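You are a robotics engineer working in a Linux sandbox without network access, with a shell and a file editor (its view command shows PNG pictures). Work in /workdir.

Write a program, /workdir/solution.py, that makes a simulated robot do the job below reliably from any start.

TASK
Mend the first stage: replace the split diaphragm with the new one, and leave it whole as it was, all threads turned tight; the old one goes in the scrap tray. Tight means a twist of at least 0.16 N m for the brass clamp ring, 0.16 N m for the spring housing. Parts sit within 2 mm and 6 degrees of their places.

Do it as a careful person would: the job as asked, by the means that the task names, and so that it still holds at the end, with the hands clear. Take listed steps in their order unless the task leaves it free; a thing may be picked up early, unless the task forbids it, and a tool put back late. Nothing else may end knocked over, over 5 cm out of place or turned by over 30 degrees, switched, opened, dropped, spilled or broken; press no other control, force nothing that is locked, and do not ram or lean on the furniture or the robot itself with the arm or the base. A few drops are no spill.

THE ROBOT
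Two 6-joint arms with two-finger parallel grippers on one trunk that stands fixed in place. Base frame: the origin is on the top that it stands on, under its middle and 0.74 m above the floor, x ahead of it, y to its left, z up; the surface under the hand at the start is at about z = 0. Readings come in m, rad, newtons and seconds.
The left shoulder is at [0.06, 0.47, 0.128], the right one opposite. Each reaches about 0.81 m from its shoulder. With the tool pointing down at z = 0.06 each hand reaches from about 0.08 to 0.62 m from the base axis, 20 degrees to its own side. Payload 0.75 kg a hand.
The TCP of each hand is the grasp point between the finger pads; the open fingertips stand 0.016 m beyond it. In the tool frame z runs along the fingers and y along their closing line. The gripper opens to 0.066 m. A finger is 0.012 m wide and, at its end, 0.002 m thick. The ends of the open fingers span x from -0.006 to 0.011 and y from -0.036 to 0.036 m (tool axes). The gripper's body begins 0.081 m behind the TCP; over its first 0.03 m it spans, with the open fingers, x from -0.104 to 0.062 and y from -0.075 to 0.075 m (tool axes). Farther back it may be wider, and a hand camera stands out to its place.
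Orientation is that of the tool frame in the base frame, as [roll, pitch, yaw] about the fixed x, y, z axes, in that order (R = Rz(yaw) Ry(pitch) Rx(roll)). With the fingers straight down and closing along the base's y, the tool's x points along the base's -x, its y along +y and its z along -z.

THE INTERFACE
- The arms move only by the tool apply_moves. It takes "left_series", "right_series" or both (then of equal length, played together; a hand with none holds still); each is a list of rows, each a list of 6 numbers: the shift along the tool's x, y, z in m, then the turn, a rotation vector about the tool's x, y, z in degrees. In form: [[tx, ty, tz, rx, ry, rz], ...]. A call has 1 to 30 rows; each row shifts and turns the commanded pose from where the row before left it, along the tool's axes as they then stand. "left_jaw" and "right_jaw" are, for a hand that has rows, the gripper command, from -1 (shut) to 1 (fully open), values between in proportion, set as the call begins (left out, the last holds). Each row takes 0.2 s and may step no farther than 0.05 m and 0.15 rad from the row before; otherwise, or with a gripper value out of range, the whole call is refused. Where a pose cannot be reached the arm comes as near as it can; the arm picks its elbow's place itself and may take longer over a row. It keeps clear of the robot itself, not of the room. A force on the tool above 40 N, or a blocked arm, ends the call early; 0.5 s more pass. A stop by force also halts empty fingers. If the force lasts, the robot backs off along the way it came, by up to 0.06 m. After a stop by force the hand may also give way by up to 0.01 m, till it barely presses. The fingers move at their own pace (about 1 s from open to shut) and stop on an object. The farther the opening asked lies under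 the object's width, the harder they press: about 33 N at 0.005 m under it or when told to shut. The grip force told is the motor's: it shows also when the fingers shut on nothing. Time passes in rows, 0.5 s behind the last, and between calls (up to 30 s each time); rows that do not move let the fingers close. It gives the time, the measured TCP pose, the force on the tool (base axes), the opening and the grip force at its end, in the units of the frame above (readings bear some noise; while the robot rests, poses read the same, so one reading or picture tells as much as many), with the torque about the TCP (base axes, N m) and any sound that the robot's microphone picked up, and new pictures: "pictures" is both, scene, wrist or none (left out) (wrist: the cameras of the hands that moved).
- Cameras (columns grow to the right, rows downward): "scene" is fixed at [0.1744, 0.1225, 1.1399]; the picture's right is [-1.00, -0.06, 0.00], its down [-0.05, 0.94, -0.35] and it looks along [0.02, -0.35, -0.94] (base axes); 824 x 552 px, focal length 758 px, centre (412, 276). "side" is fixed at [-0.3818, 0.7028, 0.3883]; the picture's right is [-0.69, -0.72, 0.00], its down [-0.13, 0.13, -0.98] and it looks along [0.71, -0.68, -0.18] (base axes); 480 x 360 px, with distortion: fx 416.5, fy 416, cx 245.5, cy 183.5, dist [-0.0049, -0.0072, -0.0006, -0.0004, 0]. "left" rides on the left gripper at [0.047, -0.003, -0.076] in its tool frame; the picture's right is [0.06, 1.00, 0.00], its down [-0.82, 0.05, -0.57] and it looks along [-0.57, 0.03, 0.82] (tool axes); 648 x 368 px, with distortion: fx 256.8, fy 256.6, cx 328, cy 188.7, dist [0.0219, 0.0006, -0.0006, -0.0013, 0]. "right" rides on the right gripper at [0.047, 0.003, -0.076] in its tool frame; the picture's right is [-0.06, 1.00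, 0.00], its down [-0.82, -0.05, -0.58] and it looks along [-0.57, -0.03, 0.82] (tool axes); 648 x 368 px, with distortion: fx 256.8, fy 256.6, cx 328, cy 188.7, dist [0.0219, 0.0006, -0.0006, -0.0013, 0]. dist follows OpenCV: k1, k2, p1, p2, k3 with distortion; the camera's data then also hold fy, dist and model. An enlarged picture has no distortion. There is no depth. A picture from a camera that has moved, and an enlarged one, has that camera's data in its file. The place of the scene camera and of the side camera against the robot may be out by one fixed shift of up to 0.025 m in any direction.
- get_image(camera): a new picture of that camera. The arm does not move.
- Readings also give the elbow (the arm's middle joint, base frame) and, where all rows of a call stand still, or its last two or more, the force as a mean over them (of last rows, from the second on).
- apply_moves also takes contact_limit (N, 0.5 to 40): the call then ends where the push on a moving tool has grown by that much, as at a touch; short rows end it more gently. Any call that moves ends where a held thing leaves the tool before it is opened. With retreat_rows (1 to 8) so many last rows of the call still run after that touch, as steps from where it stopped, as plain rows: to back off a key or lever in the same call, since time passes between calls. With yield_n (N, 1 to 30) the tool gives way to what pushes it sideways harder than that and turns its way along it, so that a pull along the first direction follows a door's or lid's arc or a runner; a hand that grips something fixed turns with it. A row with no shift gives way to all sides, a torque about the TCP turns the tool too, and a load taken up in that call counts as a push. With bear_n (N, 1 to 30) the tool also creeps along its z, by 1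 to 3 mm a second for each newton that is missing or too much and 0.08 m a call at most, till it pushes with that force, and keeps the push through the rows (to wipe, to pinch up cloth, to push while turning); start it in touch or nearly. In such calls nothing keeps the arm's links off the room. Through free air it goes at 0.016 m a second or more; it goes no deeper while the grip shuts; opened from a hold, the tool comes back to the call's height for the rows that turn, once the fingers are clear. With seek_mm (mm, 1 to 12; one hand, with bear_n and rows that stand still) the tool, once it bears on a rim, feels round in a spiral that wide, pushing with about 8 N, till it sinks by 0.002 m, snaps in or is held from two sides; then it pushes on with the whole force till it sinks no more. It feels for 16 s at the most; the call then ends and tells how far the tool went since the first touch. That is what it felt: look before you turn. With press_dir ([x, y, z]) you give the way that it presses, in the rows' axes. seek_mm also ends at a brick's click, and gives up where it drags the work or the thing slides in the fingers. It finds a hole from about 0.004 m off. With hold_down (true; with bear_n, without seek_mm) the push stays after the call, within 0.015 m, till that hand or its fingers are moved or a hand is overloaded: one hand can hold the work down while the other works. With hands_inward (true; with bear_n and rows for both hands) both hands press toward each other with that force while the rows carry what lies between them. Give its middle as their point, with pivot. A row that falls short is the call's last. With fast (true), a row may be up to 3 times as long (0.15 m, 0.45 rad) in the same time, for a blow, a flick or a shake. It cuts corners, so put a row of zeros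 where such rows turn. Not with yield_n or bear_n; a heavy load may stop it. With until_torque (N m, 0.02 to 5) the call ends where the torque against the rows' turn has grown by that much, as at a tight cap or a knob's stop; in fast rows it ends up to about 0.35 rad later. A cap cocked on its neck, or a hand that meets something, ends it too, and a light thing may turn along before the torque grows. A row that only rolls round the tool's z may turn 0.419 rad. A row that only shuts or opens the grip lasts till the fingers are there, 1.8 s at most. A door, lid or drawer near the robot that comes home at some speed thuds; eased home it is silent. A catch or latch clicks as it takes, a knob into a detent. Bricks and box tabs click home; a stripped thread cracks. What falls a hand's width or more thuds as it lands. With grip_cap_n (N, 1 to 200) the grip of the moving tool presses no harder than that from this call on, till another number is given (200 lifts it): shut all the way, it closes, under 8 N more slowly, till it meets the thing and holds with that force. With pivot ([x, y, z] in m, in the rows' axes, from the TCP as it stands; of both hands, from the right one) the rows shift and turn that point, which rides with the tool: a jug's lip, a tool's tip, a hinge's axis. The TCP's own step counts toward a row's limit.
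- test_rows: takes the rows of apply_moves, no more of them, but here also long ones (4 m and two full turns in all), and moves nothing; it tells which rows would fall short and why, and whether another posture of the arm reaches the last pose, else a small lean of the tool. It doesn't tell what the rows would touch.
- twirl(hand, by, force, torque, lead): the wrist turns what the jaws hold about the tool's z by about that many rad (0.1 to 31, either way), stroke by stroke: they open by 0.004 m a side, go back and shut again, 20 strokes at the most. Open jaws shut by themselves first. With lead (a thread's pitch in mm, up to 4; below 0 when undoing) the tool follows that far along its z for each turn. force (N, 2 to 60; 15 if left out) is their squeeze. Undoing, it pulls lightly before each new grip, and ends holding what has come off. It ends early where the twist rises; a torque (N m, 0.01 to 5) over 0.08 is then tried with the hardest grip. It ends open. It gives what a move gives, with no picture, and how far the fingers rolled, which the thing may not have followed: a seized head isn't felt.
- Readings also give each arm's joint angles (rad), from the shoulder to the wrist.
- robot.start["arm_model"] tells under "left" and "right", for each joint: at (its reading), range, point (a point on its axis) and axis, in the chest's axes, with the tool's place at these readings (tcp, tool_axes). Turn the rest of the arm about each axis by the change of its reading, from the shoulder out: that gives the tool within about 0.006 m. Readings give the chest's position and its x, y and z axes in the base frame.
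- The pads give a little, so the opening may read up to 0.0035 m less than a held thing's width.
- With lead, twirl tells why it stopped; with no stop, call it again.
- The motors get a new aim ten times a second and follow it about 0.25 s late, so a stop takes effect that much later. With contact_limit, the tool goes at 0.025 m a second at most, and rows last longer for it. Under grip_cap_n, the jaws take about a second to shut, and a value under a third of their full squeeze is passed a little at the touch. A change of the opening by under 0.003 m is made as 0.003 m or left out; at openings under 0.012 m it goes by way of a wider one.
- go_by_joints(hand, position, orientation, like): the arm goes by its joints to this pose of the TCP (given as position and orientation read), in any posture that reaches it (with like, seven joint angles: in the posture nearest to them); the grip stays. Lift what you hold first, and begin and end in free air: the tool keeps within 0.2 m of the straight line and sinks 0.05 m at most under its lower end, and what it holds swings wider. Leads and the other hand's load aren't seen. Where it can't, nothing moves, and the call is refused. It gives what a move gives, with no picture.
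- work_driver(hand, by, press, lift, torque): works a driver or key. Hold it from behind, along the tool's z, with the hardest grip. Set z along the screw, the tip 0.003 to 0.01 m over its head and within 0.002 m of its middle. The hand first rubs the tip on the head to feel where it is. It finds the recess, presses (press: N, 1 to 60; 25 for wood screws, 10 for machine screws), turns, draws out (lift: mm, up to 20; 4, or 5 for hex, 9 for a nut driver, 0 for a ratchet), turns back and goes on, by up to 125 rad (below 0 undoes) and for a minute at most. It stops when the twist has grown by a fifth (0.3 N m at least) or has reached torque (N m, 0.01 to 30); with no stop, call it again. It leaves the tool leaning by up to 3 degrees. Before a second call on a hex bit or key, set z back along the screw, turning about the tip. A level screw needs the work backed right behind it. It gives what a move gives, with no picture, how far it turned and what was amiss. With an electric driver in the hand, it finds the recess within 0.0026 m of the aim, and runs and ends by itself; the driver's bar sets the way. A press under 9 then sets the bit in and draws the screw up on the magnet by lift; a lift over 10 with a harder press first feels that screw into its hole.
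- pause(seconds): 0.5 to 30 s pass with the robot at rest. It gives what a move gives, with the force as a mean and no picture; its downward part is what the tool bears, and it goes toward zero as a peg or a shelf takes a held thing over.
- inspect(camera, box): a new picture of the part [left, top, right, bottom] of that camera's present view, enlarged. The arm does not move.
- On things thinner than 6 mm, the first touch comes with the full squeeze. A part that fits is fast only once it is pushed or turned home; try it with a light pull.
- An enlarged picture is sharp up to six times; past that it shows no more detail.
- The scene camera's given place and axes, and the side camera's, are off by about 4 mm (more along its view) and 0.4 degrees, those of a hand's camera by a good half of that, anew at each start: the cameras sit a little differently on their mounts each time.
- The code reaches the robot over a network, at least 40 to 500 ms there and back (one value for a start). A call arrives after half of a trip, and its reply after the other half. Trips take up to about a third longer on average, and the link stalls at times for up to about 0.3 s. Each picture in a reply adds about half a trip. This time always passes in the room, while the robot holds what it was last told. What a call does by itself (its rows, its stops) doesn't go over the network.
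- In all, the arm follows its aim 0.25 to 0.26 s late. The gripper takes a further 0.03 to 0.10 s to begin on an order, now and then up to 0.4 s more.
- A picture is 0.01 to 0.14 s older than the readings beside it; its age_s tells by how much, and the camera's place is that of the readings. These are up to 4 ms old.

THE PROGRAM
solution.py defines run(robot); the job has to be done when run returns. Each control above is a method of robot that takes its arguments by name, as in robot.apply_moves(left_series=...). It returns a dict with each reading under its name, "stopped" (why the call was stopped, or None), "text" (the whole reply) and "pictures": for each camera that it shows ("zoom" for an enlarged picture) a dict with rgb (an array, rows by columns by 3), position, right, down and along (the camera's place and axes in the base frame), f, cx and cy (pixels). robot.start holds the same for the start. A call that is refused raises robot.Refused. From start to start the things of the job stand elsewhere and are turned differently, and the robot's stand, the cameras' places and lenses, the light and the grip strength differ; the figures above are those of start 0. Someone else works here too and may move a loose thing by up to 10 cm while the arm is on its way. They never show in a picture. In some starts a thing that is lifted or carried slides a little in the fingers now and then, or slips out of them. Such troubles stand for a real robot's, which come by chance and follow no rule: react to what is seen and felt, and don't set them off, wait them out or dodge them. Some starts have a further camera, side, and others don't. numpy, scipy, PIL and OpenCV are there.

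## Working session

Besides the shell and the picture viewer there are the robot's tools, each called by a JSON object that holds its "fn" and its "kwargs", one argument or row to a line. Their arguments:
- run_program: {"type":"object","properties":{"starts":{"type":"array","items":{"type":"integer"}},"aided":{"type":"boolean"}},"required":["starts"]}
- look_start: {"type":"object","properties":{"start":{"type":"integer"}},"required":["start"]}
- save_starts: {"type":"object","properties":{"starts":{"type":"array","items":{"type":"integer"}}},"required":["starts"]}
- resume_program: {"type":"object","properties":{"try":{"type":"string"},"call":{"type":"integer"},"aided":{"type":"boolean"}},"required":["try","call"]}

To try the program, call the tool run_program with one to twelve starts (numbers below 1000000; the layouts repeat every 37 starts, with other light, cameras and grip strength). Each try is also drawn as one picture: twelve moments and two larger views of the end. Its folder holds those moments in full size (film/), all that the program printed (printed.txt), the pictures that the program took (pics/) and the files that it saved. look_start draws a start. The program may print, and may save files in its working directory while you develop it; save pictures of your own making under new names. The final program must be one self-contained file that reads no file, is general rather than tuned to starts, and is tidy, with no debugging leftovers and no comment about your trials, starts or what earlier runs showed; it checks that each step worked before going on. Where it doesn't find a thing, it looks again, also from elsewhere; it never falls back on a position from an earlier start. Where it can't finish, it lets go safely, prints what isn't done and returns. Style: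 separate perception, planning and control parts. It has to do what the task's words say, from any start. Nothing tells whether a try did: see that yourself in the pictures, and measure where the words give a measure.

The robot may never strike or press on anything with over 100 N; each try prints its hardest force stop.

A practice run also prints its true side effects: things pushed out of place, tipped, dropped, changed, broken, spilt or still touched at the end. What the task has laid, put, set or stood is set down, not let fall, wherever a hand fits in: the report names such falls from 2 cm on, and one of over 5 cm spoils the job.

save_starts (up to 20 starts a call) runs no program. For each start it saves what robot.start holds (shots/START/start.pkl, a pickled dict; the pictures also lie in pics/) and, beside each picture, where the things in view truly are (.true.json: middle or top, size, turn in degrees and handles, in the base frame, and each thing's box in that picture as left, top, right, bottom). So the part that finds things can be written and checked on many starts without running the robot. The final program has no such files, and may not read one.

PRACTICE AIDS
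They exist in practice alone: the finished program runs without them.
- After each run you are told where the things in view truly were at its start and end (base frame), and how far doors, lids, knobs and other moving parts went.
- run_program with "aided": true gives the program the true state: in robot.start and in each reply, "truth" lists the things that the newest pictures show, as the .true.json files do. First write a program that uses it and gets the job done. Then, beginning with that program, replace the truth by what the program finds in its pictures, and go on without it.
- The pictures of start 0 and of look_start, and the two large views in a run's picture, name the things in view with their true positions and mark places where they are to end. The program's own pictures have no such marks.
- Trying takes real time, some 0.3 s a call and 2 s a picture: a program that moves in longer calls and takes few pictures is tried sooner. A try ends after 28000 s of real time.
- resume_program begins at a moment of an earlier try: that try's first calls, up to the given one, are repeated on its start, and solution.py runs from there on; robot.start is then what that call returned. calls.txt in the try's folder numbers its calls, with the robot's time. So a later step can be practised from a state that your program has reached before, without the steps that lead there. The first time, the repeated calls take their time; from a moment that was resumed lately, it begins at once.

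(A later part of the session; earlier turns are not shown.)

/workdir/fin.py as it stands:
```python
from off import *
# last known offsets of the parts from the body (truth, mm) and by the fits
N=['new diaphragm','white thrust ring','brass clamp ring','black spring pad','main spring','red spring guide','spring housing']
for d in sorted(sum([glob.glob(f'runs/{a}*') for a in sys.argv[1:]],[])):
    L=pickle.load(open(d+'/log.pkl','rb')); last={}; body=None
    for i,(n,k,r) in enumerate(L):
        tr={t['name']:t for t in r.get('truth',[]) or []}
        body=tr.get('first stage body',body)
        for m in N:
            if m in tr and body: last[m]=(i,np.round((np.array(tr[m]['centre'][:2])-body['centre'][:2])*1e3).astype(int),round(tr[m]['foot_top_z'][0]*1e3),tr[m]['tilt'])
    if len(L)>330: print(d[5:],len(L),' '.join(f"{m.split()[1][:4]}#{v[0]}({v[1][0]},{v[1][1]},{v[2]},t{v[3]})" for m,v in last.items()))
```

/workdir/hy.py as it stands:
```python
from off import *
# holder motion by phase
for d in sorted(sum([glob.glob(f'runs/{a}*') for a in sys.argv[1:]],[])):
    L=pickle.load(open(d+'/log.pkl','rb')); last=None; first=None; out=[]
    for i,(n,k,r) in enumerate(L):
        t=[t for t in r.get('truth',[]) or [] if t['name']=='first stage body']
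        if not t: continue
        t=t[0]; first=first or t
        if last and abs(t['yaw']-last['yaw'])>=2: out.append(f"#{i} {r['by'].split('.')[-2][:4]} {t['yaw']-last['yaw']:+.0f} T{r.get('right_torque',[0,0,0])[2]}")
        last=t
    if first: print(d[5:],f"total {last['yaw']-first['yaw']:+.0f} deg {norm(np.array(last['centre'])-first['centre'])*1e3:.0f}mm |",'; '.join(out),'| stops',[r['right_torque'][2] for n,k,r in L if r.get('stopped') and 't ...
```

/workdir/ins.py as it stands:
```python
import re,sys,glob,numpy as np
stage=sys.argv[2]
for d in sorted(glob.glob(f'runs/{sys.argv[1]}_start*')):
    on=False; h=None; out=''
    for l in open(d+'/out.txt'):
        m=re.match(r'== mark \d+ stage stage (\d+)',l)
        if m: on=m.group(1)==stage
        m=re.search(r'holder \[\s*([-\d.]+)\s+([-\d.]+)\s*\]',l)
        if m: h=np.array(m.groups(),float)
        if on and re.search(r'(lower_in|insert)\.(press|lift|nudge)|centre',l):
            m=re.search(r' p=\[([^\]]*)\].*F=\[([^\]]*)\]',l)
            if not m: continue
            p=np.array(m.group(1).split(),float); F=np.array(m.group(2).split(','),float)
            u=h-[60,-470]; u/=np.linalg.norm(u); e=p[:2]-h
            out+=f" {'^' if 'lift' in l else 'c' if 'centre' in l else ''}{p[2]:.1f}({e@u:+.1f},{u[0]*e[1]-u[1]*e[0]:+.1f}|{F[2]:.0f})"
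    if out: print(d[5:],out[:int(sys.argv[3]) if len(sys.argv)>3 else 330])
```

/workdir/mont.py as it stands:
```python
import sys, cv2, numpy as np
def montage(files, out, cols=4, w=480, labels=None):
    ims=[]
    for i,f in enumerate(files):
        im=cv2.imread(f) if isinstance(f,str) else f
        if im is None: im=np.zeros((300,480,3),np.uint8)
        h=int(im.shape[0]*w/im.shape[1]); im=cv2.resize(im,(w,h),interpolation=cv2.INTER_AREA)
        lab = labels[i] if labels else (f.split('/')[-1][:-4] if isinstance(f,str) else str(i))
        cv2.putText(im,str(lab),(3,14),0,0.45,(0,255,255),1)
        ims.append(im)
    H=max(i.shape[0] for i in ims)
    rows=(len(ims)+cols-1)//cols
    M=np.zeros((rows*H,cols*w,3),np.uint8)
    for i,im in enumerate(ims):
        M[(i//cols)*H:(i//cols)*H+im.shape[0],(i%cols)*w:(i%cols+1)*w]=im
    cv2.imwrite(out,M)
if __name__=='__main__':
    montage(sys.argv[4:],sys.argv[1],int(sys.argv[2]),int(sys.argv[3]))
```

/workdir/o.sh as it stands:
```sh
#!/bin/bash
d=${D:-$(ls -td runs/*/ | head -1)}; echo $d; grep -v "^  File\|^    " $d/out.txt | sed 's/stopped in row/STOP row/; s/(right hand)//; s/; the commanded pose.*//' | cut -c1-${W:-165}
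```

{"fn": "run_program", "kwargs": {
  "starts": [1,2,8,9,13,14,15,16,17,18,19,5],
  "aided": true
}}

```text
start 1: the program ran to its end; ended at 648 s after 461 calls; force stops 0; side effects: none; picture: runs/028_start1/film.png
truly, at the start (base frame, m): first stage body middle [0.291, -0.348, 0.045], turned -81.0 degrees; new diaphragm middle [0.314, -0.532, 0.023], turned -89.0 degrees; spring housing middle [0.291, -0.348, 0.108], turned -81.0 degrees; reducer scrap top [0.319, -0.114, 0.004], turned -79.0 degrees; first stage leaflet middle [0.508, -0.288, 0.133], turned -93.0 degrees; orange towel middle [0.247, 0.31, 0.019], its own corners [[0.218, 0.262, 0.003], [0.162, 0.346, 0.003], [0.197, 0.359, 0.04], [0.371, 0.226, 0.003]], 36% lying open; scrap tray middle [0.319, -0.114, 0.011], turned -79.0 degrees; new part board middle [0.31, -0.532, 0.009], turned -89.0 degrees
truly, at the end (base frame, m): first stage body middle [0.29, -0.349, 0.045], turned -81.0 degrees; new diaphragm middle [0.29, -0.348, 0.091], turned 26.0 degrees; spring housing middle [0.29, -0.349, 0.108], turned 159.0 degrees; split diaphragm middle [0.307, -0.115, 0.01], turned -16.0 degrees; reducer scrap top [0.319, -0.114, 0.004], turned -79.0 degrees; first stage leaflet middle [0.508, -0.288, 0.133], turned -93.0 degrees; new part board middle [0.31, -0.532, 0.009], turned -89.0 degrees; scrap tray middle [0.319, -0.114, 0.011], turned -79.0 degrees; orange towel middle [0.247, 0.31, 0.019], its own corners [[0.218, 0.262, 0.003], [0.162, 0.346, 0.003], [0.197, 0.359, 0.04], [0.371, 0.226, 0.003]], 36% lying open

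start 2: the program ran to its end; ended at 753 s after 497 calls; force stops 0; side effects: none; picture: runs/028_start2/film.png
truly, at the start (base frame, m): first stage body middle [0.275, -0.31, 0.045], turned -82.0 degrees; new diaphragm middle [0.299, -0.526, 0.023], turned -57.0 degrees; spring housing middle [0.275, -0.31, 0.108], turned -82.0 degrees; reducer scrap top [0.311, -0.133, 0.004], turned -91.0 degrees; orange towel middle [0.248, 0.31, 0.019], its own corners [[0.218, 0.262, 0.003], [0.162, 0.346, 0.003], [0.197, 0.359, 0.04], [0.371, 0.225, 0.003]], 36% lying open; first stage leaflet middle [0.505, -0.304, 0.133], turned -98.0 degrees; scrap tray middle [0.311, -0.133, 0.011], turned -91.0 degrees; new part board middle [0.296, -0.528, 0.009], turned -57.0 degrees
truly, at the end (base frame, m): first stage body middle [0.273, -0.31, 0.045], turned -81.0 degrees; new diaphragm middle [0.274, -0.311, 0.091], turned 67.0 degrees; spring housing middle [0.273, -0.31, 0.108], turned 153.0 degrees; split diaphragm middle [0.301, -0.132, 0.01], turned -28.0 degrees; reducer scrap top [0.311, -0.132, 0.004], turned -91.0 degrees; first stage leaflet middle [0.505, -0.304, 0.133], turned -98.0 degrees; scrap tray middle [0.311, -0.132, 0.011], turned -91.0 degrees; new part board middle [0.296, -0.528, 0.009], turned -57.0 degrees; orange towel middle [0.248, 0.31, 0.019], its own corners [[0.218, 0.262, 0.003], [0.162, 0.346, 0.003], [0.197, 0.359, 0.04], [0.371, 0.225, 0.003]], 36% lying open

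start 8: the program ran to its end; ended at 689 s after 473 calls; force stops 0; side effects: none; picture: runs/028_start8/film.png
truly, at the start (base frame, m): first stage body middle [0.273, -0.301, 0.045], turned -79.0 degrees; new diaphragm middle [0.278, -0.485, 0.023], turned -119.0 degrees; spring housing middle [0.273, -0.301, 0.108], turned -79.0 degrees; reducer scrap top [0.308, -0.132, 0.004], turned -97.0 degrees; first stage leaflet middle [0.495, -0.293, 0.133], turned -85.0 degrees; new part board middle [0.275, -0.483, 0.009], turned -119.0 degrees; orange towel middle [0.247, 0.31, 0.019], its own corners [[0.218, 0.262, 0.003], [0.162, 0.346, 0.003], [0.197, 0.359, 0.04], [0.371, 0.226, 0.003]], 36% lying open; scrap tray middle [0.308, -0.132, 0.011], turned -97.0 degrees
truly, at the end (base frame, m): first stage body middle [0.27, -0.303, 0.045], turned -81.0 degrees; new diaphragm middle [0.27, -0.304, 0.091], turned 5.0 degrees; spring housing middle [0.27, -0.303, 0.108], turned 157.0 degrees; split diaphragm middle [0.297, -0.131, 0.01], turned -25.0 degrees; reducer scrap top [0.308, -0.132, 0.004], turned -97.0 degrees; first stage leaflet middle [0.495, -0.293, 0.133], turned -85.0 degrees; scrap tray middle [0.308, -0.132, 0.011], turned -97.0 degrees; new part board middle [0.275, -0.483, 0.009], turned -119.0 degrees; orange towel middle [0.247, 0.31, 0.019], its own corners [[0.218, 0.262, 0.003], [0.162, 0.346, 0.003], [0.197, 0.359, 0.04], [0.371, 0.226, 0.003]], 36% lying open

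start 9: the program ran to its end; ended at 660 s after 477 calls; force stops 0; side effects: none; picture: runs/028_start9/film.png
truly, at the start (base frame, m): first stage body middle [0.283, -0.315, 0.045], turned -127.0 degrees; new diaphragm middle [0.312, -0.487, 0.023], turned -98.0 degrees; spring housing middle [0.283, -0.315, 0.108], turned -127.0 degrees; reducer scrap top [0.332, -0.103, 0.004], turned -80.0 degrees; first stage leaflet middle [0.503, -0.316, 0.133], turned -91.0 degrees; new part board middle [0.308, -0.487, 0.009], turned -98.0 degrees; orange towel middle [0.248, 0.31, 0.019], its own corners [[0.218, 0.262, 0.003], [0.162, 0.346, 0.003], [0.197, 0.359, 0.04], [0.371, 0.225, 0.003]], 36% lying open; scrap tray middle [0.332, -0.103, 0.011], turned -80.0 degrees
truly, at the end (base frame, m): first stage body middle [0.282, -0.33, 0.045], turned -138.0 degrees; new diaphragm middle [0.283, -0.33, 0.091], turned 15.0 degrees; spring housing middle [0.282, -0.33, 0.108], turned 101.0 degrees; split diaphragm middle [0.32, -0.104, 0.01], turned -69.0 degrees; reducer scrap top [0.333, -0.103, 0.004], turned -80.0 degrees; first stage leaflet middle [0.503, -0.316, 0.133], turned -91.0 degrees; new part board middle [0.308, -0.487, 0.009], turned -98.0 degrees; orange towel middle [0.248, 0.31, 0.019], its own corners [[0.218, 0.262, 0.003], [0.162, 0.346, 0.003], [0.197, 0.359, 0.04], [0.371, 0.225, 0.003]], 36% lying open; scrap tray middle [0.333, -0.103, 0.011], turned -80.0 degrees

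start 13: the program ran to its end; ended at 685 s after 464 calls; force stops 0; side effects: none; picture: runs/028_start13/film.png
truly, at the start (base frame, m): first stage body middle [0.269, -0.35, 0.045], turned -92.0 degrees; new diaphragm middle [0.268, -0.508, 0.023], turned -81.0 degrees; spring housing middle [0.269, -0.35, 0.108], turned -92.0 degrees; reducer scrap top [0.307, -0.1, 0.004], turned -86.0 degrees; first stage leaflet middle [0.479, -0.38, 0.133], turned -93.0 degrees; new part board middle [0.264, -0.508, 0.009], turned -81.0 degrees; orange towel middle [0.247, 0.31, 0.019], its own corners [[0.218, 0.262, 0.003], [0.162, 0.346, 0.003], [0.197, 0.359, 0.04], [0.371, 0.226, 0.003]], 36% lying open; scrap tray middle [0.307, -0.1, 0.011], turned -86.0 degrees
truly, at the end (base frame, m): first stage body middle [0.264, -0.351, 0.045], turned -91.0 degrees; spring housing middle [0.264, -0.351, 0.108], turned 145.0 degrees; split diaphragm middle [0.291, -0.101, 0.01], turned -29.0 degrees; reducer scrap top [0.307, -0.101, 0.004], turned -86.0 degrees; first stage leaflet middle [0.479, -0.38, 0.133], turned -93.0 degrees; new part board middle [0.264, -0.508, 0.009], turned -81.0 degrees; orange towel middle [0.247, 0.31, 0.019], its own corners [[0.218, 0.262, 0.003], [0.162, 0.346, 0.003], [0.197, 0.359, 0.04], [0.371, 0.226, 0.003]], 36% lying open; scrap tray middle [0.307, -0.101, 0.011], turned -86.0 degrees

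start 14: the program ran to its end; ended at 903 s after 489 calls; force stops 0; side effects: none; picture: runs/028_start14/film.png
truly, at the start (base frame, m): first stage body middle [0.284, -0.302, 0.045], turned -73.0 degrees; new diaphragm middle [0.261, -0.534, 0.023], turned -73.0 degrees; spring housing middle [0.284, -0.302, 0.108], turned -73.0 degrees; reducer scrap top [0.32, -0.143, 0.004], turned -86.0 degrees; orange towel middle [0.248, 0.31, 0.019], its own corners [[0.218, 0.262, 0.003], [0.162, 0.346, 0.003], [0.197, 0.359, 0.04], [0.371, 0.225, 0.003]], 36% lying open; first stage leaflet middle [0.503, -0.332, 0.133], turned -90.0 degrees; scrap tray middle [0.32, -0.143, 0.011], turned -86.0 degrees; new part board middle [0.257, -0.535, 0.009], turned -73.0 degrees
truly, at the end (base frame, m): first stage body middle [0.28, -0.304, 0.045], turned -73.0 degrees; new diaphragm middle [0.28, -0.304, 0.091], turned 54.0 degrees; spring housing middle [0.28, -0.304, 0.108], turned 164.0 degrees; split diaphragm middle [0.31, -0.143, 0.01], turned -19.0 degrees; reducer scrap top [0.321, -0.142, 0.004], turned -86.0 degrees; first stage leaflet middle [0.503, -0.332, 0.133], turned -90.0 degrees; scrap tray middle [0.321, -0.142, 0.011], turned -86.0 degrees; new part board middle [0.257, -0.535, 0.009], turned -73.0 degrees; orange towel middle [0.248, 0.31, 0.019], its own corners [[0.218, 0.262, 0.003], [0.162, 0.346, 0.003], [0.197, 0.359, 0.04], [0.371, 0.225, 0.003]], 36% lying open

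start 15: the program ran to its end; ended at 786 s after 522 calls; force stops 0; side effects: none; picture: runs/028_start15/film.png
truly, at the start (base frame, m): first stage body middle [0.289, -0.328, 0.045], turned -80.0 degrees; new diaphragm middle [0.249, -0.497, 0.023], turned -67.0 degrees; spring housing middle [0.289, -0.328, 0.108], turned -80.0 degrees; reducer scrap top [0.35, -0.103, 0.004], turned -92.0 degrees; first stage leaflet middle [0.499, -0.407, 0.133], turned -83.0 degrees; new part board middle [0.245, -0.498, 0.009], turned -67.0 degrees; orange towel middle [0.247, 0.31, 0.019], its own corners [[0.218, 0.262, 0.003], [0.162, 0.346, 0.003], [0.197, 0.359, 0.04], [0.371, 0.226, 0.003]], 36% lying open; scrap tray middle [0.35, -0.103, 0.011], turned -92.0 degrees
truly, at the end (base frame, m): first stage body middle [0.287, -0.329, 0.045], turned -80.0 degrees; new diaphragm middle [0.288, -0.329, 0.091], turned -27.0 degrees; spring housing middle [0.287, -0.329, 0.108], turned 127.0 degrees; split diaphragm middle [0.339, -0.104, 0.01], turned -22.0 degrees; reducer scrap top [0.35, -0.103, 0.004], turned -92.0 degrees; first stage leaflet middle [0.499, -0.407, 0.133], turned -83.0 degrees; new part board middle [0.245, -0.498, 0.009], turned -67.0 degrees; scrap tray middle [0.35, -0.103, 0.011], turned -92.0 degrees; orange towel middle [0.247, 0.31, 0.019], its own corners [[0.218, 0.262, 0.003], [0.162, 0.346, 0.003], [0.197, 0.359, 0.04], [0.371, 0.226, 0.003]], 36% lying open

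start 16: the program ran to its end; ended at 856 s after 501 calls; force stops 0; side effects: none; picture: runs/028_start16/film.png
truly, at the start (base frame, m): first stage body middle [0.28, -0.314, 0.045], turned -106.0 degrees; new diaphragm middle [0.281, -0.512, 0.023], turned -100.0 degrees; spring housing middle [0.28, -0.314, 0.108], turned -106.0 degrees; reducer scrap top [0.301, -0.146, 0.004], turned -84.0 degrees; first stage leaflet middle [0.493, -0.325, 0.133], turned -97.0 degrees; orange towel middle [0.247, 0.31, 0.019], its own corners [[0.218, 0.262, 0.003], [0.162, 0.346, 0.003], [0.197, 0.359, 0.04], [0.371, 0.226, 0.003]], 36% lying open; new part board middle [0.277, -0.511, 0.009], turned -100.0 degrees; scrap tray middle [0.301, -0.146, 0.011], turned -84.0 degrees
truly, at the end (base frame, m): first stage body middle [0.28, -0.318, 0.045], turned -108.0 degrees; new diaphragm middle [0.28, -0.318, 0.091], turned 20.0 degrees; spring housing middle [0.28, -0.318, 0.108], turned 127.0 degrees; split diaphragm middle [0.289, -0.146, 0.01], turned -50.0 degrees; reducer scrap top [0.301, -0.146, 0.004], turned -84.0 degrees; first stage leaflet middle [0.493, -0.325, 0.133], turned -97.0 degrees; scrap tray middle [0.301, -0.146, 0.011], turned -84.0 degrees; new part board middle [0.277, -0.511, 0.009], turned -100.0 degrees; orange towel middle [0.247, 0.31, 0.019], its own corners [[0.218, 0.262, 0.003], [0.162, 0.346, 0.003], [0.197, 0.359, 0.04], [0.371, 0.226, 0.003]], 36% lying open

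start 17: the program ran to its end; ended at 918 s after 513 calls; force stops 0; side effects: none; picture: runs/028_start17/film.png
truly, at the start (base frame, m): first stage body middle [0.264, -0.313, 0.045], turned -109.0 degrees; new diaphragm middle [0.264, -0.519, 0.023], turned -115.0 degrees; spring housing middle [0.264, -0.313, 0.108], turned -109.0 degrees; reducer scrap top [0.308, -0.137, 0.004], turned -93.0 degrees; orange towel middle [0.247, 0.31, 0.019], its own corners [[0.218, 0.262, 0.003], [0.162, 0.346, 0.003], [0.197, 0.359, 0.04], [0.371, 0.226, 0.003]], 36% lying open; first stage leaflet middle [0.484, -0.398, 0.133], turned -87.0 degrees; new part board middle [0.261, -0.517, 0.009], turned -115.0 degrees; scrap tray middle [0.308, -0.137, 0.011], turned -93.0 degrees
truly, at the end (base frame, m): first stage body middle [0.264, -0.32, 0.045], turned -113.0 degrees; new diaphragm middle [0.264, -0.32, 0.091], turned 8.0 degrees; spring housing middle [0.264, -0.32, 0.108], turned 122.0 degrees; split diaphragm middle [0.295, -0.139, 0.01], turned -55.0 degrees; reducer scrap top [0.308, -0.137, 0.004], turned -93.0 degrees; first stage leaflet middle [0.484, -0.398, 0.133], turned -87.0 degrees; scrap tray middle [0.308, -0.137, 0.011], turned -93.0 degrees; new part board middle [0.26, -0.517, 0.009], turned -115.0 degrees; orange towel middle [0.247, 0.31, 0.019], its own corners [[0.218, 0.262, 0.003], [0.162, 0.346, 0.003], [0.197, 0.359, 0.04], [0.371, 0.226, 0.003]], 36% lying open

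start 18: the program ran to its end; ended at 751 s after 486 calls; force stops 0; side effects: none; picture: runs/028_start18/film.png
truly, at the start (base frame, m): first stage body middle [0.283, -0.325, 0.045], turned -92.0 degrees; new diaphragm middle [0.289, -0.505, 0.023], turned -66.0 degrees; spring housing middle [0.283, -0.325, 0.108], turned -92.0 degrees; reducer scrap top [0.313, -0.112, 0.004], turned -77.0 degrees; first stage leaflet middle [0.501, -0.308, 0.133], turned -85.0 degrees; new part board middle [0.285, -0.507, 0.009], turned -66.0 degrees; orange towel middle [0.248, 0.31, 0.019], its own corners [[0.218, 0.262, 0.003], [0.162, 0.346, 0.003], [0.197, 0.359, 0.04], [0.371, 0.225, 0.003]], 36% lying open; scrap tray middle [0.313, -0.112, 0.011], turned -77.0 degrees
truly, at the end (base frame, m): first stage body middle [0.282, -0.325, 0.045], turned -91.0 degrees; new diaphragm middle [0.282, -0.325, 0.091], turned 56.0 degrees; spring housing middle [0.282, -0.325, 0.108], turned 145.0 degrees; split diaphragm middle [0.304, -0.112, 0.01], turned -33.0 degrees; reducer scrap top [0.313, -0.111, 0.004], turned -77.0 degrees; first stage leaflet middle [0.501, -0.308, 0.133], turned -85.0 degrees; new part board middle [0.284, -0.507, 0.009], turned -66.0 degrees; orange towel middle [0.248, 0.31, 0.019], its own corners [[0.218, 0.262, 0.003], [0.162, 0.346, 0.003], [0.197, 0.359, 0.04], [0.371, 0.225, 0.003]], 36% lying open; scrap tray middle [0.313, -0.111, 0.011], turned -77.0 degrees

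start 19: the program ran to its end; ended at 718 s after 529 calls; force stops 0; side effects: none; picture: runs/028_start19/film.png
truly, at the start (base frame, m): first stage body middle [0.28, -0.325, 0.045], turned -81.0 degrees; new diaphragm middle [0.284, -0.515, 0.023], turned -93.0 degrees; spring housing middle [0.28, -0.325, 0.108], turned -81.0 degrees; reducer scrap top [0.311, -0.146, 0.004], turned -85.0 degrees; first stage leaflet middle [0.485, -0.339, 0.133], turned -89.0 degrees; new part board middle [0.28, -0.515, 0.009], turned -93.0 degrees; orange towel middle [0.247, 0.31, 0.019], its own corners [[0.218, 0.262, 0.003], [0.162, 0.346, 0.003], [0.197, 0.359, 0.04], [0.371, 0.226, 0.003]], 36% lying open; scrap tray middle [0.311, -0.146, 0.011], turned -85.0 degrees
truly, at the end (base frame, m): first stage body middle [0.275, -0.326, 0.045], turned -80.0 degrees; new diaphragm middle [0.275, -0.326, 0.091], turned 32.0 degrees; spring housing middle [0.275, -0.326, 0.108], turned 159.0 degrees; split diaphragm middle [0.296, -0.144, 0.01], turned -25.0 degrees; reducer scrap top [0.311, -0.146, 0.004], turned -85.0 degrees; first stage leaflet middle [0.485, -0.339, 0.133], turned -89.0 degrees; scrap tray middle [0.311, -0.146, 0.011], turned -85.0 degrees; new part board middle [0.279, -0.515, 0.009], turned -93.0 degrees; orange towel middle [0.247, 0.31, 0.019], its own corners [[0.218, 0.262, 0.003], [0.162, 0.346, 0.003], [0.197, 0.359, 0.04], [0.371, 0.226, 0.003]], 36% lying open

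start 5: the program ran to its end; ended at 827 s after 488 calls; force stops 0; side effects: none; picture: runs/028_start5/film.png
truly, at the start (base frame, m): first stage body middle [0.283, -0.334, 0.045], turned -102.0 degrees; new diaphragm middle [0.271, -0.535, 0.023], turned -109.0 degrees; spring housing middle [0.283, -0.334, 0.108], turned -102.0 degrees; reducer scrap top [0.32, -0.135, 0.004], turned -82.0 degrees; first stage leaflet middle [0.493, -0.335, 0.133], turned -91.0 degrees; orange towel middle [0.247, 0.31, 0.019], its own corners [[0.218, 0.262, 0.003], [0.162, 0.346, 0.003], [0.197, 0.359, 0.04], [0.371, 0.226, 0.003]], 36% lying open; new part board middle [0.268, -0.534, 0.009], turned -109.0 degrees
truly, at the end (base frame, m): first stage body middle [0.28, -0.336, 0.045], turned -103.0 degrees; new diaphragm middle [0.281, -0.336, 0.091], turned 10.0 degrees; spring housing middle [0.28, -0.336, 0.108], turned 131.0 degrees; split diaphragm middle [0.31, -0.134, 0.01], turned -42.0 degrees; reducer scrap top [0.32, -0.134, 0.004], turned -82.0 degrees; first stage leaflet middle [0.493, -0.335, 0.133], turned -91.0 degrees; new part board middle [0.268, -0.534, 0.009], turned -109.0 degrees; scrap tray middle [0.32, -0.134, 0.011], turned -82.0 degrees; orange towel middle [0.247, 0.31, 0.019], its own corners [[0.218, 0.262, 0.003], [0.162, 0.346, 0.003], [0.197, 0.359, 0.04], [0.371, 0.226, 0.003]], 36% lying open
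```

```bash
cd /workdir; grep -n "Trying to\|GAVE UP\|Traceback\|!!" runs/028_start*/out.txt | cut -c6-200; grep -l "ALL DONE" runs/028*/out.txt | wc -l; python3 fin.py 028; python3 hy.py 028 | cut -c1-200; cp -r src src_v3
```

```text
028_start13/out.txt:106:Trying to take off the spring pad: it is not to be seen between the fingers.
028_start15/out.txt:332:Trying to fit the clamp ring: it had slid in the fingers.
028_start16/out.txt:434:Trying to fit the spring housing: it is not to be seen between the fingers.
028_start17/out.txt:441:Trying to fit the spring housing: the hand does not come to rest where it should.
028_start17/out.txt:503:!! #498 MOVED first stage body [0.264, -0.316, 0.045] -111.0 -> [0.264, -0.32, 0.045] -113.0
028_start18/out.txt:288:Trying to fit the clamp ring: it slipped out of the fingers.
028_start19/out.txt:322:Trying to fit the clamp ring: it had slid in the fingers.
028_start9/out.txt:323:!! #319 MOVED first stage body [0.283, -0.315, 0.045] -127.0 -> [0.283, -0.318, 0.045] -129.0
028_start9/out.txt:450:!! #445 MOVED first stage body [0.283, -0.319, 0.045] -129.0 -> [0.283, -0.323, 0.045] -132.0
028_start9/out.txt:458:!! #452 MOVED first stage body [0.283, -0.323, 0.045] -132.0 -> [0.283, -0.327, 0.045] -135.0
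028_start9/out.txt:466:!! #459 MOVED first stage body [0.283, -0.327, 0.045] -135.0 -> [0.283, -0.331, 0.045] -138.0
12
028_start1 462 diap#461(0,1,85,t0) hous#461(0,0,72,t0) thru#421(0,0,88,t0) clam#421(0,0,82,t0) spri#421(0,0,94,t0) spri#391(1,1,102,t0) spri#391(1,1,124,t0)
028_start13 465 diap#463(0,1,85,t0) hous#464(0,0,72,t0) thru#424(1,0,88,t0) clam#424(0,0,82,t0) spri#424(0,-1,94,t0) spri#464(0,0,102,t0) spri#464(0,0,124,t0)
028_start14 490 diap#489(0,0,85,t0) hous#489(0,0,72,t0) thru#419(0,1,88,t0) clam#440(0,0,82,t0) spri#410(0,1,94,t0) spri#410(0,0,102,t0) spri#410(0,0,124,t0)
028_start15 523 diap#522(1,0,85,t0) hous#522(0,0,72,t0) thru#483(0,0,88,t0) clam#483(0,0,82,t0) spri#522(2,1,94,t0) spri#483(0,1,102,t0) spri#453(0,1,124,t0)
028_start16 502 diap#501(0,0,85,t0) hous#501(0,0,72,t0) thru#432(0,0,88,t0) clam#455(0,0,82,t0) spri#432(0,0,94,t0) spri#432(-1,-1,102,t0) spri#415(0,0,124,t0)
028_start17 514 diap#513(0,0,85,t0) hous#513(0,0,72,t0) thru#473(0,0,88,t0) clam#473(0,0,82,t0) spri#473(1,0,94,t0) spri#473(1,0,102,t0) spri#415(1,0,124,t0)
028_start18 487 diap#486(0,0,85,t0) hous#486(0,0,72,t0) thru#444(0,0,88,t0) clam#444(0,0,82,t0) spri#444(0,0,94,t0) spri#414(0,0,102,t0) spri#414(0,1,124,t0)
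028_start19 530 diap#529(0,0,85,t0) hous#529(0,0,72,t0) thru#486(0,0,88,t0) clam#486(0,0,82,t0) spri#486(1,0,94,t0) spri#450(1,0,101,t0) spri#450(1,0,124,t0)
028_start2 498 diap#497(1,-1,85,t0) hous#497(0,0,72,t0) thru#452(1,-1,88,t0) clam#452(0,0,82,t0) spri#429(1,-1,94,t0) spri#419(1,0,102,t0) spri#419(1,0,124,t0)
028_start5 489 diap#488(1,0,85,t0) hous#488(0,0,72,t0) thru#445(1,0,88,t0) clam#445(0,0,82,t0) spri#445(1,1,94,t0) spri#445(0,1,102,t0) spri#445(1,1,124,t0)
028_start8 474 diap#473(0,-1,85,t0) hous#473(0,0,72,t0) thru#412(-1,0,88,t0) clam#432(0,0,82,t0) spri#432(-1,0,94,t0) spri#432(0,0,102,t0) spri#402(0,0,124,t0)
028_start9 478 diap#477(1,0,85,t0) hous#477(0,0,72,t0) thru#435(0,1,88,t0) clam#435(0,0,82,t0) spri#435(1,1,94,t0) spri#435(0,1,102,t0) spri#404(0,1,124,t0)
028_start1 total +0 deg 1mm |  | stops [-0.3, -0.25] loosen [-0.21, -0.28]
028_start13 total +1 deg 5mm |  | stops [-0.28, -0.32] loosen [-0.25, -0.2]
028_start14 total +0 deg 4mm |  | stops [-0.12, -0.25] loosen [-0.23, -0.2]
028_start15 total +0 deg 2mm |  | stops [-0.31, -0.33] loosen [-0.17, -0.24]
028_start16 total -2 deg 4mm |  | stops [-0.32, -0.25] loosen [-0.2, -0.21]
028_start17 total -4 deg 7mm | #498 scre -2 T0.12 | stops [-0.29, -0.35] loosen [-0.21, -0.23]
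028_start18 total +1 deg 1mm |  | stops [-0.25, -0.23] loosen [-0.23, -0.2]
028_start19 total +1 deg 5mm |  | stops [-0.26, -0.26] loosen [-0.27, -0.27]
028_start2 total +1 deg 2mm |  | stops [-0.33, -0.2] loosen [-0.28, -0.26]
028_start5 total -1 deg 4mm |  | stops [-0.33, -0.32] loosen [-0.18, -0.31]
028_start8 total -2 deg 4mm |  | stops [-0.27, -0.26] loosen [-0.3, -0.17]
028_start9 total -11 deg 15mm | #319 scre -2 T-0.01; #445 scre -3 T0.07; #452 scre -3 T-0.01; #459 scre -3 T0.07 | stops [-0.28, -0.3] loosen [-0.24, -0.21]
```

```bash
cd /workdir && c(){ D=runs/028_start$1 W=${3:-175} ./o.sh | grep -v "^runs" | sed -n "$2p" | sed 's/ | brass.*; first.*//; s/ ; first.*//'; echo; }; c 13 101,112; c 16 430,440; c 17 425,441 140; c 18 282,300
```

```text
#101 take_off.pick.travel t=145 p=[ 277.4 -359.9  114.2] tilt=[-0.1  0.1] j6=0.05 F=[1, 1, -6] Tz=0.01 w=8.4 
#102 set_down.go_over.travel t=146 p=[ 277.7 -360.   120. ] tilt=[-0. -0.] j6=0.04 F=[0, 2, -7] Tz=-0.03 w=8.4 
#103 set_down.go_over.travel t=149 p=[ 160.7 -239.1   24.7] tilt=[-0.2 -0.3] j6=0.07 F=[1, 1, 5] Tz=0.06 w=8.4 
  #104 fit set_down.sight_in_hand.sight spring pad d=[-0.5 -0.9  1.4] at [ 160.2 -240.    27.7] tilt=[ 0.5 -0.2] share=0.36 | black [145, -232, 24] y-51 t7
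  #105 fit set_down.sight_in_hand.sight spring pad d=[ 1.8  3.8 -0.1] at [ 162.4 -235.5   18.4] tilt=[-0.7  0.1] share=0.37 | black [145, -232, 24] y-51 t7
Trying to take off the spring pad: it is not to be seen between the fingers.
== mark 105 trouble stage 3
#106 recover.rise.relax t=151 p=[ 160.7 -239.6   24.3] tilt=[-0.3 -0.3] j6=0.06 F=[1, 4, -2] Tz=-0.02 w=8.4 
#107 recover.rise.lift t=153 p=[ 159.1 -242.4  123.9] tilt=[-0.4 -0.2] j6=0.06 F=[-1, 1, -8] Tz=-0.06 w=8.4 
#108 set_down.go_over.travel t=155 p=[ 162.6 -237.8   24.8] tilt=[ 0.4 -0.1] j6=0.04 F=[1, 2, 6] Tz=0.01 w=8.4 
  #109 fit set_down.sight_in_hand.sight spring pad d=[-0.9 -1.5  1.5] at [ 161.8 -239.3   27.8] tilt=[-0.5 -0.4] share=0.47 | black [147, -231, 23] y-51 t8
#110 park.set_down.travel t=157 p=[ 159.2 -241.     3.7] tilt=[-0.3 -0.4] j6=0.07 F=[2, 0, 9] Tz=0.04 w=8.4 

#426 lower_in.go_over.travel t=708 p=[ 298.7 -308.9  164.3] tilt=[ 1.2 -0.9] j6=0.04 F=[7, 5, 0] Tz=-0.04 w=48.0 
  #427 holder [ 292.9 -311.6] 1.294 n=52
  #428 fit lower_in.sight_in_hand.sight spring housi d=[-6.5 -4.6 -1. ] at [ 292.3 -313.7  164.7] tilt=[-0.1  2.2] share=0.21 | spring [285, -313, 163] y131 t2
  #429 fit lower_in.sight_in_hand.sight spring housi d=[-3.1 -4.1  5.5] at [ 295.6 -313.2  163.6] tilt=[-0.9  0.5] share=0.26 | spring [285, -313, 163] y131 t2
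Trying to fit the spring housing: it is not to be seen between the fingers.
== mark 429 trouble stage 12
#430 recover.rise.relax t=712 p=[ 298.2 -309.5  164.1] tilt=[ 1.2 -0.8] j6=0.04 F=[2, 2, -1] Tz=0.0 w=48.0 
#431 recover.rise.lift t=713 p=[ 296.  -310.9  175.1] tilt=[ 1.1 -0.7] j6=0.04 F=[0, 1, -6] Tz=0.0 w=48.0 
#432 lower_in.go_over.travel t=714 p=[ 293.5 -311.7  155.9] tilt=[-0.2  0.2] j6=0.06 F=[2, 0, 4] Tz=0.01 w=48.0 
  #433 holder [ 292.7 -311.4] 1.294 n=56
  #434 fit lower_in.sight_in_hand.sight spring housi d=[-0.8 -0.6 -1.9] at [ 292.4 -312.1  155.3] tilt=[-0.1  0.1] share=0.80 | spring [280, -314, 155] y131 t0

#421 grip.approach.step t=732 tips=[220.7 -71.1  13.8] tilt=[-0.4 -0. ] j6=0.01 F=[1, 1, 4] Tz=0.0 w=61.6 
#422 grip.approach.step t=734 tips=[220.5 -71.5  12.5] tilt=[-0.6  0.1] j6=0.01 F=[-2, -6, 0] Tz=-0.03 w=61.6 
#423 grip.approach.step t=735 tips=[221.4 -68.4  14.6] tilt=[-0.7  0.1] j6=0.01 F=[-2, -5, 2] Tz=0.02 w=61.6 
#424 pick.grip.travel t=737 tips=[220.9 -72.4  20.1] tilt=[-0.4  0.1] j6=0.01 F=[3, 11, -4] Tz=0.04 w=61.6 
#425 grip.approach.step t=739 tips=[221.1 -70.1  16.5] tilt=[ 0.8 -0.4] j6=0.01 F=[2, 4, 2] Tz=0.07 w=61.6 
#426 grip.approach.step t=740 tips=[221.1 -69.9  16.1] tilt=[ 0.9 -0.4] j6=0.01 F=[2, 4, 3] Tz=0.05 w=61.6 
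#427 grip.approach.step t=742 tips=[220.6 -71.9  13.4] tilt=[ 0.7 -0.4] j6=0.01 F=[1, 4, 2] Tz=0.06 w=61.6 
#428 grip.approach.step t=744 tips=[221.1 -69.8  16.7] tilt=[ 0.8 -0.4] j6=0.01 F=[-3, -9, -1] Tz=0.01 w=61.6 
#429 grip.approach.step t=745 tips=[221.1 -69.4  16.8] tilt=[ 0.8 -0.4] j6=0.01 F=[-1, -5, 2] Tz=0.06 w=61.6 
#430 pick.grip.travel t=746 tips=[221.4 -70.9  22.3] tilt=[-0.1  0.5] j6=-0.01 F=[0, 0, -5] Tz=-0.02 w=61.6 
#431 grip.approach.step t=748 tips=[221.4 -68.8  20.6] tilt=[0.6 0.2] j6=-0.00 F=[3, 7, 1] Tz=-0.01 w=61.6 
#432 grip.approach.step t=750 tips=[221.  -69.6  17.8] tilt=[0.8 0.1] j6=-0.00 F=[2, 6, 0] Tz=0.02 w=61.6 
#433 grip.approach.step t=751 tips=[220.1 -71.6  13.2] tilt=[1. 0.] j6=-0.00 F=[2, 5, 0] Tz=0.05 w=61.6 
#434 grip.approach.step t=753 tips=[220.8 -70.8  13.3] tilt=[ 1.3 -0.1] j6=-0.00 F=[0, 0, 2] Tz=0.0 w=61.6 
#435 grip.approach.step t=754 tips=[220.8 -70.8  13.1] tilt=[ 1.3 -0.1] j6=-0.00 F=[-1, -1, 2] Tz=0.02 w=61.6 
#436 grip.approach.step t=755 tips=[220.9 -70.9  13. ] tilt=[ 1.2 -0. ] j6=-0.00 F=[1, 0, 2] Tz=0.0 w=61.6 
Trying to fit the spring housing: the hand does not come to rest where it should.

#278 grip.approach.step t=410 tips=[ 211.5 -159.8    6.1] tilt=[-0.2 -0.1] j6=0.00 F=[1, 1, 5] Tz=0.07 w=52.1 
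#279 grip.approach.step t=412 tips=[ 211.7 -159.8    1.9] tilt=[-0.1 -0.1] j6=0.00 F=[1, 2, 4] Tz=0.02 w=52.1 
#280 pick.grip.relax t=413 tips=[ 210.5 -159.7    2. ] tilt=[-0.   0.1] j6=-0.01 F=[-1, -2, 0] Tz=0.0 w=38.1 
#281 put_on.pick.lift t=415 p=[ 210.6 -160.1   11.2] tilt=[-0.2  0.2] j6=-0.00 F=[0, 1, -6] Tz=0.0 w=38.1 
#282 lower_in.go_over.travel t=417 p=[ 210.1 -159.9  107.7] tilt=[ 0.4 -0.1] j6=-0.00 F=[0, 0, 2] Tz=0.04 w=0.0 STOP row 4 : the held thing left the tool
#283 lower_in.go_over.travel t=418 p=[ 210.1 -160.   107.6] tilt=[ 0.4 -0.1] j6=-0.00 F=[0, 2, 2] Tz=-0.01 w=0.0 
Trying to fit the clamp ring: it slipped out of the fingers.
== mark 283 trouble stage 9
#284 recover.recover.relax t=419 tips=[ 208.9 -157.   110.2] tilt=[0.9 0.4] j6=-0.01 F=[2, 6, 3] Tz=0.01 w=14.0 
#285 recover.rise.relax t=420 tips=[ 208.2 -155.9  110.2] tilt=[1.3 0.7] j6=-0.01 F=[2, 3, 2] Tz=0.04 w=14.0 
#286 recover.rise.lift t=421 tips=[ 206.4 -155.3  131.1] tilt=[2.  0.9] j6=-0.01 F=[0, 0, -5] Tz=-0.01 w=14.0 
#288 hover.go_over.travel t=423 tips=[ 210.5 -157.9   29.9] tilt=[0.2 0.3] j6=-0.01 F=[2, 0, 3] Tz=-0.01 w=65.9 
  #289 fit pick.locate.sight clamp ring d=[ 5.2 -3.2 -1. ] at [ 215.3 -163.3   -1. ] tilt=[-0.1  0.1] share=0.81
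#290 pick.grip.travel t=426 tips=[ 216.  -163.    10.6] tilt=[-0.2  0.1] j6=-0.03 F=[1, 2, 4] Tz=-0.04 w=52.1 
#291 grip.approach.step t=427 tips=[ 215.8 -163.2    7.3] tilt=[-0.2  0.2] j6=-0.03 F=[1, 1, 4] Tz=-0.02 w=52.1 
#292 grip.approach.step t=428 tips=[ 215.  -162.     3.4] tilt=[-0.2  0.1] j6=-0.02 F=[1, 0, 4] Tz=-0.01 w=52.1 
#293 grip.approach.step t=429 tips=[ 216.1 -162.2    2. ] tilt=[-0.2  0.1] j6=-0.03 F=[1, 2, 3] Tz=-0.03 w=52.1 
#294 pick.grip.relax t=431 tips=[ 216.4 -162.4    1.9] tilt=[-0.2 -0.1] j6=-0.02 F=[2, 2, 0] Tz=0.03 w=38.1 
#295 put_on.pick.lift t=432 p=[ 215.8 -163.6   10.7] tilt=[-0.6  0.1] j6=-0.02 F=[0, 0, -7] Tz=-0.06 w=38.1 
```

```bash
cd /workdir && c(){ D=runs/028_start$1 W=${3:-175} ./o.sh | grep -v "^runs" | sed -n "$2p" | sed 's/ | brass.*; first.*//; s/ ; first.*//; s/regrip.//;s/approach.//'; echo; }; c 9 437,478 150; python3 ins.py 028 9 420 | grep "start15\|start19"
```

```text
#432 lower_in.press.step t=570 p=[ 293.6 -328.3   79.4] tilt=[-0.2  0.2] j6=0.05 F=[-4, -1, 13] Tz=0.02 w=48.3 
#433 put_on.screw.roll t=575 p=[ 295.9 -326.5   78.4] tilt=[-0.3  0.2] j6=2.87 F=[-4, -4, 10] Tz=0.05 w=48.3 
#434 screw.relax t=576 p=[ 296.  -325.7   78.2] tilt=[-0.1  0.2] j6=2.88 F=[3, 1, -4] Tz=-0.01 w=60.2 
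#435 screw.roll t=580 tips=[ 294.3 -326.9   93.1] tilt=[-0.2  0.2] j6=-2.86 F=[1, 0, -4] Tz=-0.03 w=60.2 
  #436 fit screw.sight spring housi d=[-1.2 -2.   0.3] at [ 294.7 -328.5   78. ] tilt=[-0.1  0.1] share=0.83 | spring [283, -319, 78] y-51 t0 ;
#437 grip.relax t=582 tips=[ 294.9 -327.7   93.4] tilt=[-0.4  0. ] j6=-2.87 F=[5, -1, -1] Tz=0.01 w=47.7 
#438 put_on.screw.roll t=588 p=[ 295.1 -327.7   77.7] tilt=[-0.3  0. ] j6=2.87 F=[3, -2, -2] Tz=-0.02 w=47.5 
#439 screw.relax t=590 p=[ 294.9 -326.6   78. ] tilt=[-0.2 -0. ] j6=2.88 F=[2, 0, -4] Tz=-0.03 w=60.4 
#440 screw.roll t=594 tips=[ 295.2 -327.1   93.9] tilt=[-0.2 -0. ] j6=-2.87 F=[0, 0, -4] Tz=0.04 w=60.4 
  #441 fit screw.sight spring housi d=[-0.2 -0.8  0.4] at [ 294.9 -328.4   76.8] tilt=[-0.2  0. ] share=0.85 | spring [283, -319, 76] y-18 t0 ;
#442 grip.step t=595 tips=[ 295.5 -326.9   93.3] tilt=[-0.1 -0.2] j6=-2.88 F=[7, 5, 1] Tz=-0.01 w=60.4 
#443 grip.step t=596 tips=[ 294.  -328.9   90.4] tilt=[-0.2 -0.1] j6=-2.88 F=[7, 6, 2] Tz=-0.02 w=60.4 
#444 grip.relax t=597 tips=[ 293.6 -328.1   90.7] tilt=[ 0.  -0.1] j6=-2.89 F=[1, 1, -3] Tz=-0.04 w=47.9 
!! #445 MOVED first stage body [0.283, -0.319, 0.045] -129.0 -> [0.283, -0.323, 0.045] -132.0
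#445 put_on.screw.roll t=606 p=[ 294.7 -331.8   76.4] tilt=[-0.6  0. ] j6=2.87 F=[5, -2, 1] Tz=0.07 w=47.9 
#446 screw.relax t=607 p=[ 294.3 -331.9   76.6] tilt=[-0.5  0.2] j6=2.86 F=[2, 2, -4] Tz=-0.01 w=59.9 
#447 screw.roll t=611 tips=[ 292.8 -332.6   91. ] tilt=[-0.5  0.2] j6=-2.86 F=[4, 1, -1] Tz=0.01 w=59.9 
  #448 fit screw.sight spring housi d=[ 0.3 -0.3  0.4] at [ 295.  -332.1   75.4] tilt=[-0.1  0.1] share=0.83 | spring [283, -323, 75] y10 t0 ; 
#449 grip.step t=612 tips=[ 293.1 -332.7   89.4] tilt=[-0.5 -0. ] j6=-2.87 F=[6, 4, 3] Tz=-0.03 w=59.9 
#450 grip.step t=613 tips=[ 293.6 -332.7   89.2] tilt=[-0.4 -0.2] j6=-2.88 F=[5, 4, 1] Tz=0.0 w=59.9 
#451 grip.relax t=614 tips=[ 293.1 -332.1   89.2] tilt=[-0.2 -0. ] j6=-2.88 F=[4, 4, 0] Tz=-0.01 w=48.3 
!! #452 MOVED first stage body [0.283, -0.323, 0.045] -132.0 -> [0.283, -0.327, 0.045] -135.0
#452 put_on.screw.roll t=622 p=[ 294.8 -336.2   75.1] tilt=[-1. -0.] j6=2.88 F=[4, -5, 1] Tz=-0.01 w=48.3 
#453 screw.relax t=623 p=[ 294.1 -334.9   75.5] tilt=[-0.7  0.1] j6=2.88 F=[0, 0, -6] Tz=-0.07 w=60.2 
#454 screw.roll t=627 tips=[ 293.5 -337.1   90.9] tilt=[-0.7 -0.1] j6=-2.87 F=[0, 0, -2] Tz=0.05 w=60.2 
  #455 fit screw.sight spring housi d=[-0.   0.   0.4] at [ 294.7 -336.2   74. ] tilt=[-0.1  0.2] share=0.84 | spring [283, -327, 73] y40 t0 ; 
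#456 grip.step t=628 tips=[ 294.7 -335.7   89.4] tilt=[-0.4 -0.6] j6=-2.88 F=[7, 2, 2] Tz=0.05 w=60.2 
#457 grip.step t=629 tips=[ 293.2 -336.6   87.6] tilt=[-0.5 -0.4] j6=-2.88 F=[7, 4, 2] Tz=0.0 w=60.2 
#458 grip.relax t=631 tips=[ 293.  -336.4   87.6] tilt=[-0.5 -0.3] j6=-2.88 F=[3, 2, -1] Tz=0.01 w=47.7 
!! #459 MOVED first stage body [0.283, -0.327, 0.045] -135.0 -> [0.283, -0.331, 0.045] -138.0
#459 put_on.screw.roll t=640 p=[ 295.1 -339.9   74.5] tilt=[-0.7 -1. ] j6=0.02 F=[10, 0, -4] Tz=0.07 w=47.7 
#460 put_on.screw.roll t=645 p=[ 294.2 -340.    73.9] tilt=[-1.  -0.4] j6=2.23 F=[0, 0, 1] Tz=-0.3 w=47.5 STOP row 23 : the torque grew by the amount 
#461 put_on.screw.roll t=646 p=[ 294.2 -340.    73.9] tilt=[-1.  -0.4] j6=2.22 F=[-2, -1, -1] Tz=-0.3 w=47.5 
#462 screw.tighten.roll t=647 p=[ 294.3 -340.    73.9] tilt=[-1.2 -0.4] j6=2.24 F=[-2, -3, 0] Tz=0.3 w=47.5 
#463 screw.tighten.roll t=647 p=[ 294.2 -340.    73.9] tilt=[-1.2 -0.5] j6=2.26 F=[-2, -2, -1] Tz=0.32 w=47.5 
#464 screw.tighten.roll t=648 p=[ 294.2 -340.    73.9] tilt=[-1.2 -0.4] j6=2.29 F=[-1, -3, 0] Tz=0.31 w=47.5 
#465 screw.tighten.roll t=649 p=[ 294.2 -340.1   73.9] tilt=[-1.3 -0.4] j6=2.32 F=[-2, -2, 1] Tz=0.3 w=47.5 
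#466 screw.tighten.roll t=650 p=[ 294.1 -340.    73.8] tilt=[-1.1 -0.3] j6=2.34 F=[1, 2, 2] Tz=0.37 w=47.5 
#467 screw.tighten.roll t=651 p=[ 294.2 -340.1   73.8] tilt=[-1.1 -0.3] j6=2.36 F=[0, -2, 1] Tz=0.4 w=47.5 
#468 put_on.let_go.relax t=651 p=[ 294.2 -340.    73.6] tilt=[-1.  -0.6] j6=2.37 F=[7, 0, 9] Tz=0.02 w=47.7 
#469 put_on.let_go.set_jaws t=652 p=[ 294.5 -338.4   73. ] tilt=[-0.6 -0.8] j6=2.37 F=[5, 3, 3] Tz=-0.01 w=61.6 
#470 put_on.let_go.lift t=654 tips=[ 292.6 -337.   154.2] tilt=[ 0.1 -1.2] j6=2.37 F=[0, 1, -6] Tz=0.0 w=61.6 

028_start15  96.9(-0.2,-0.2|-3) 94.4(-0.8,+0.2|3) 92.4(-0.5,+0.3|3) 90.4(+0.0,+0.2|0) 89.8(+0.8,-0.1|8) 89.0(+1.0,-0.1|10) 94.0(+0.1,-0.4|-4) 94.1(-0.5,-0.2|-4) 94.4(+0.2,+0.6|-1) 97.5(+0.1,-0.3|-3) 97.6(-0.3,+0.5|-5) 97.6(+0.7,+0.2|-1) ^103.0(+0.5,-0.9|-8) 95.1(+0.7,-0.6|-2) 93.6(+0.0,+0.0|1) 92.1(-0.1,+0.1|1) 89.8(-0.1,+0.3|4) 89.0(-0.4,+0.3|3) 86.8(-0.4,+0.3|6) 86.6(-0.2,+0.4|18)
028_start19  92.6(-0.8,+0.1|1) 90.5(-0.6,-0.1|-1) 89.8(+1.8,-0.2|8) 89.6(+1.8,-0.1|8) 92.6(-0.0,-0.2|-1) 92.9(+0.9,-0.4|0) 93.0(+0.4,-0.4|-3) 96.4(+0.4,-0.0|0) 96.7(+0.2,-0.5|-4) 97.0(-0.3,+0.3|-5) ^103.6(+0.2,+0.1|-8) 95.7(+0.1,+0.1|-3) 93.4(-0.6,-0.1|2) 91.5(-0.4,-0.2|4) 89.6(-0.5,+0.3|-1) 87.6(-0.7,+0.2|2) 86.4(-0.2,+0.4|13) 86.4(-0.2,+0.4|9)
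```

```bash
cd /workdir && python3 mont.py /tmp/m.png 2 600 runs/028_start16/c428_zoom.png runs/028_start16/c434_zoom.png runs/028_start13/c104_zoom.png runs/028_start13/c109_zoom.png
```

```text
(no output)
```

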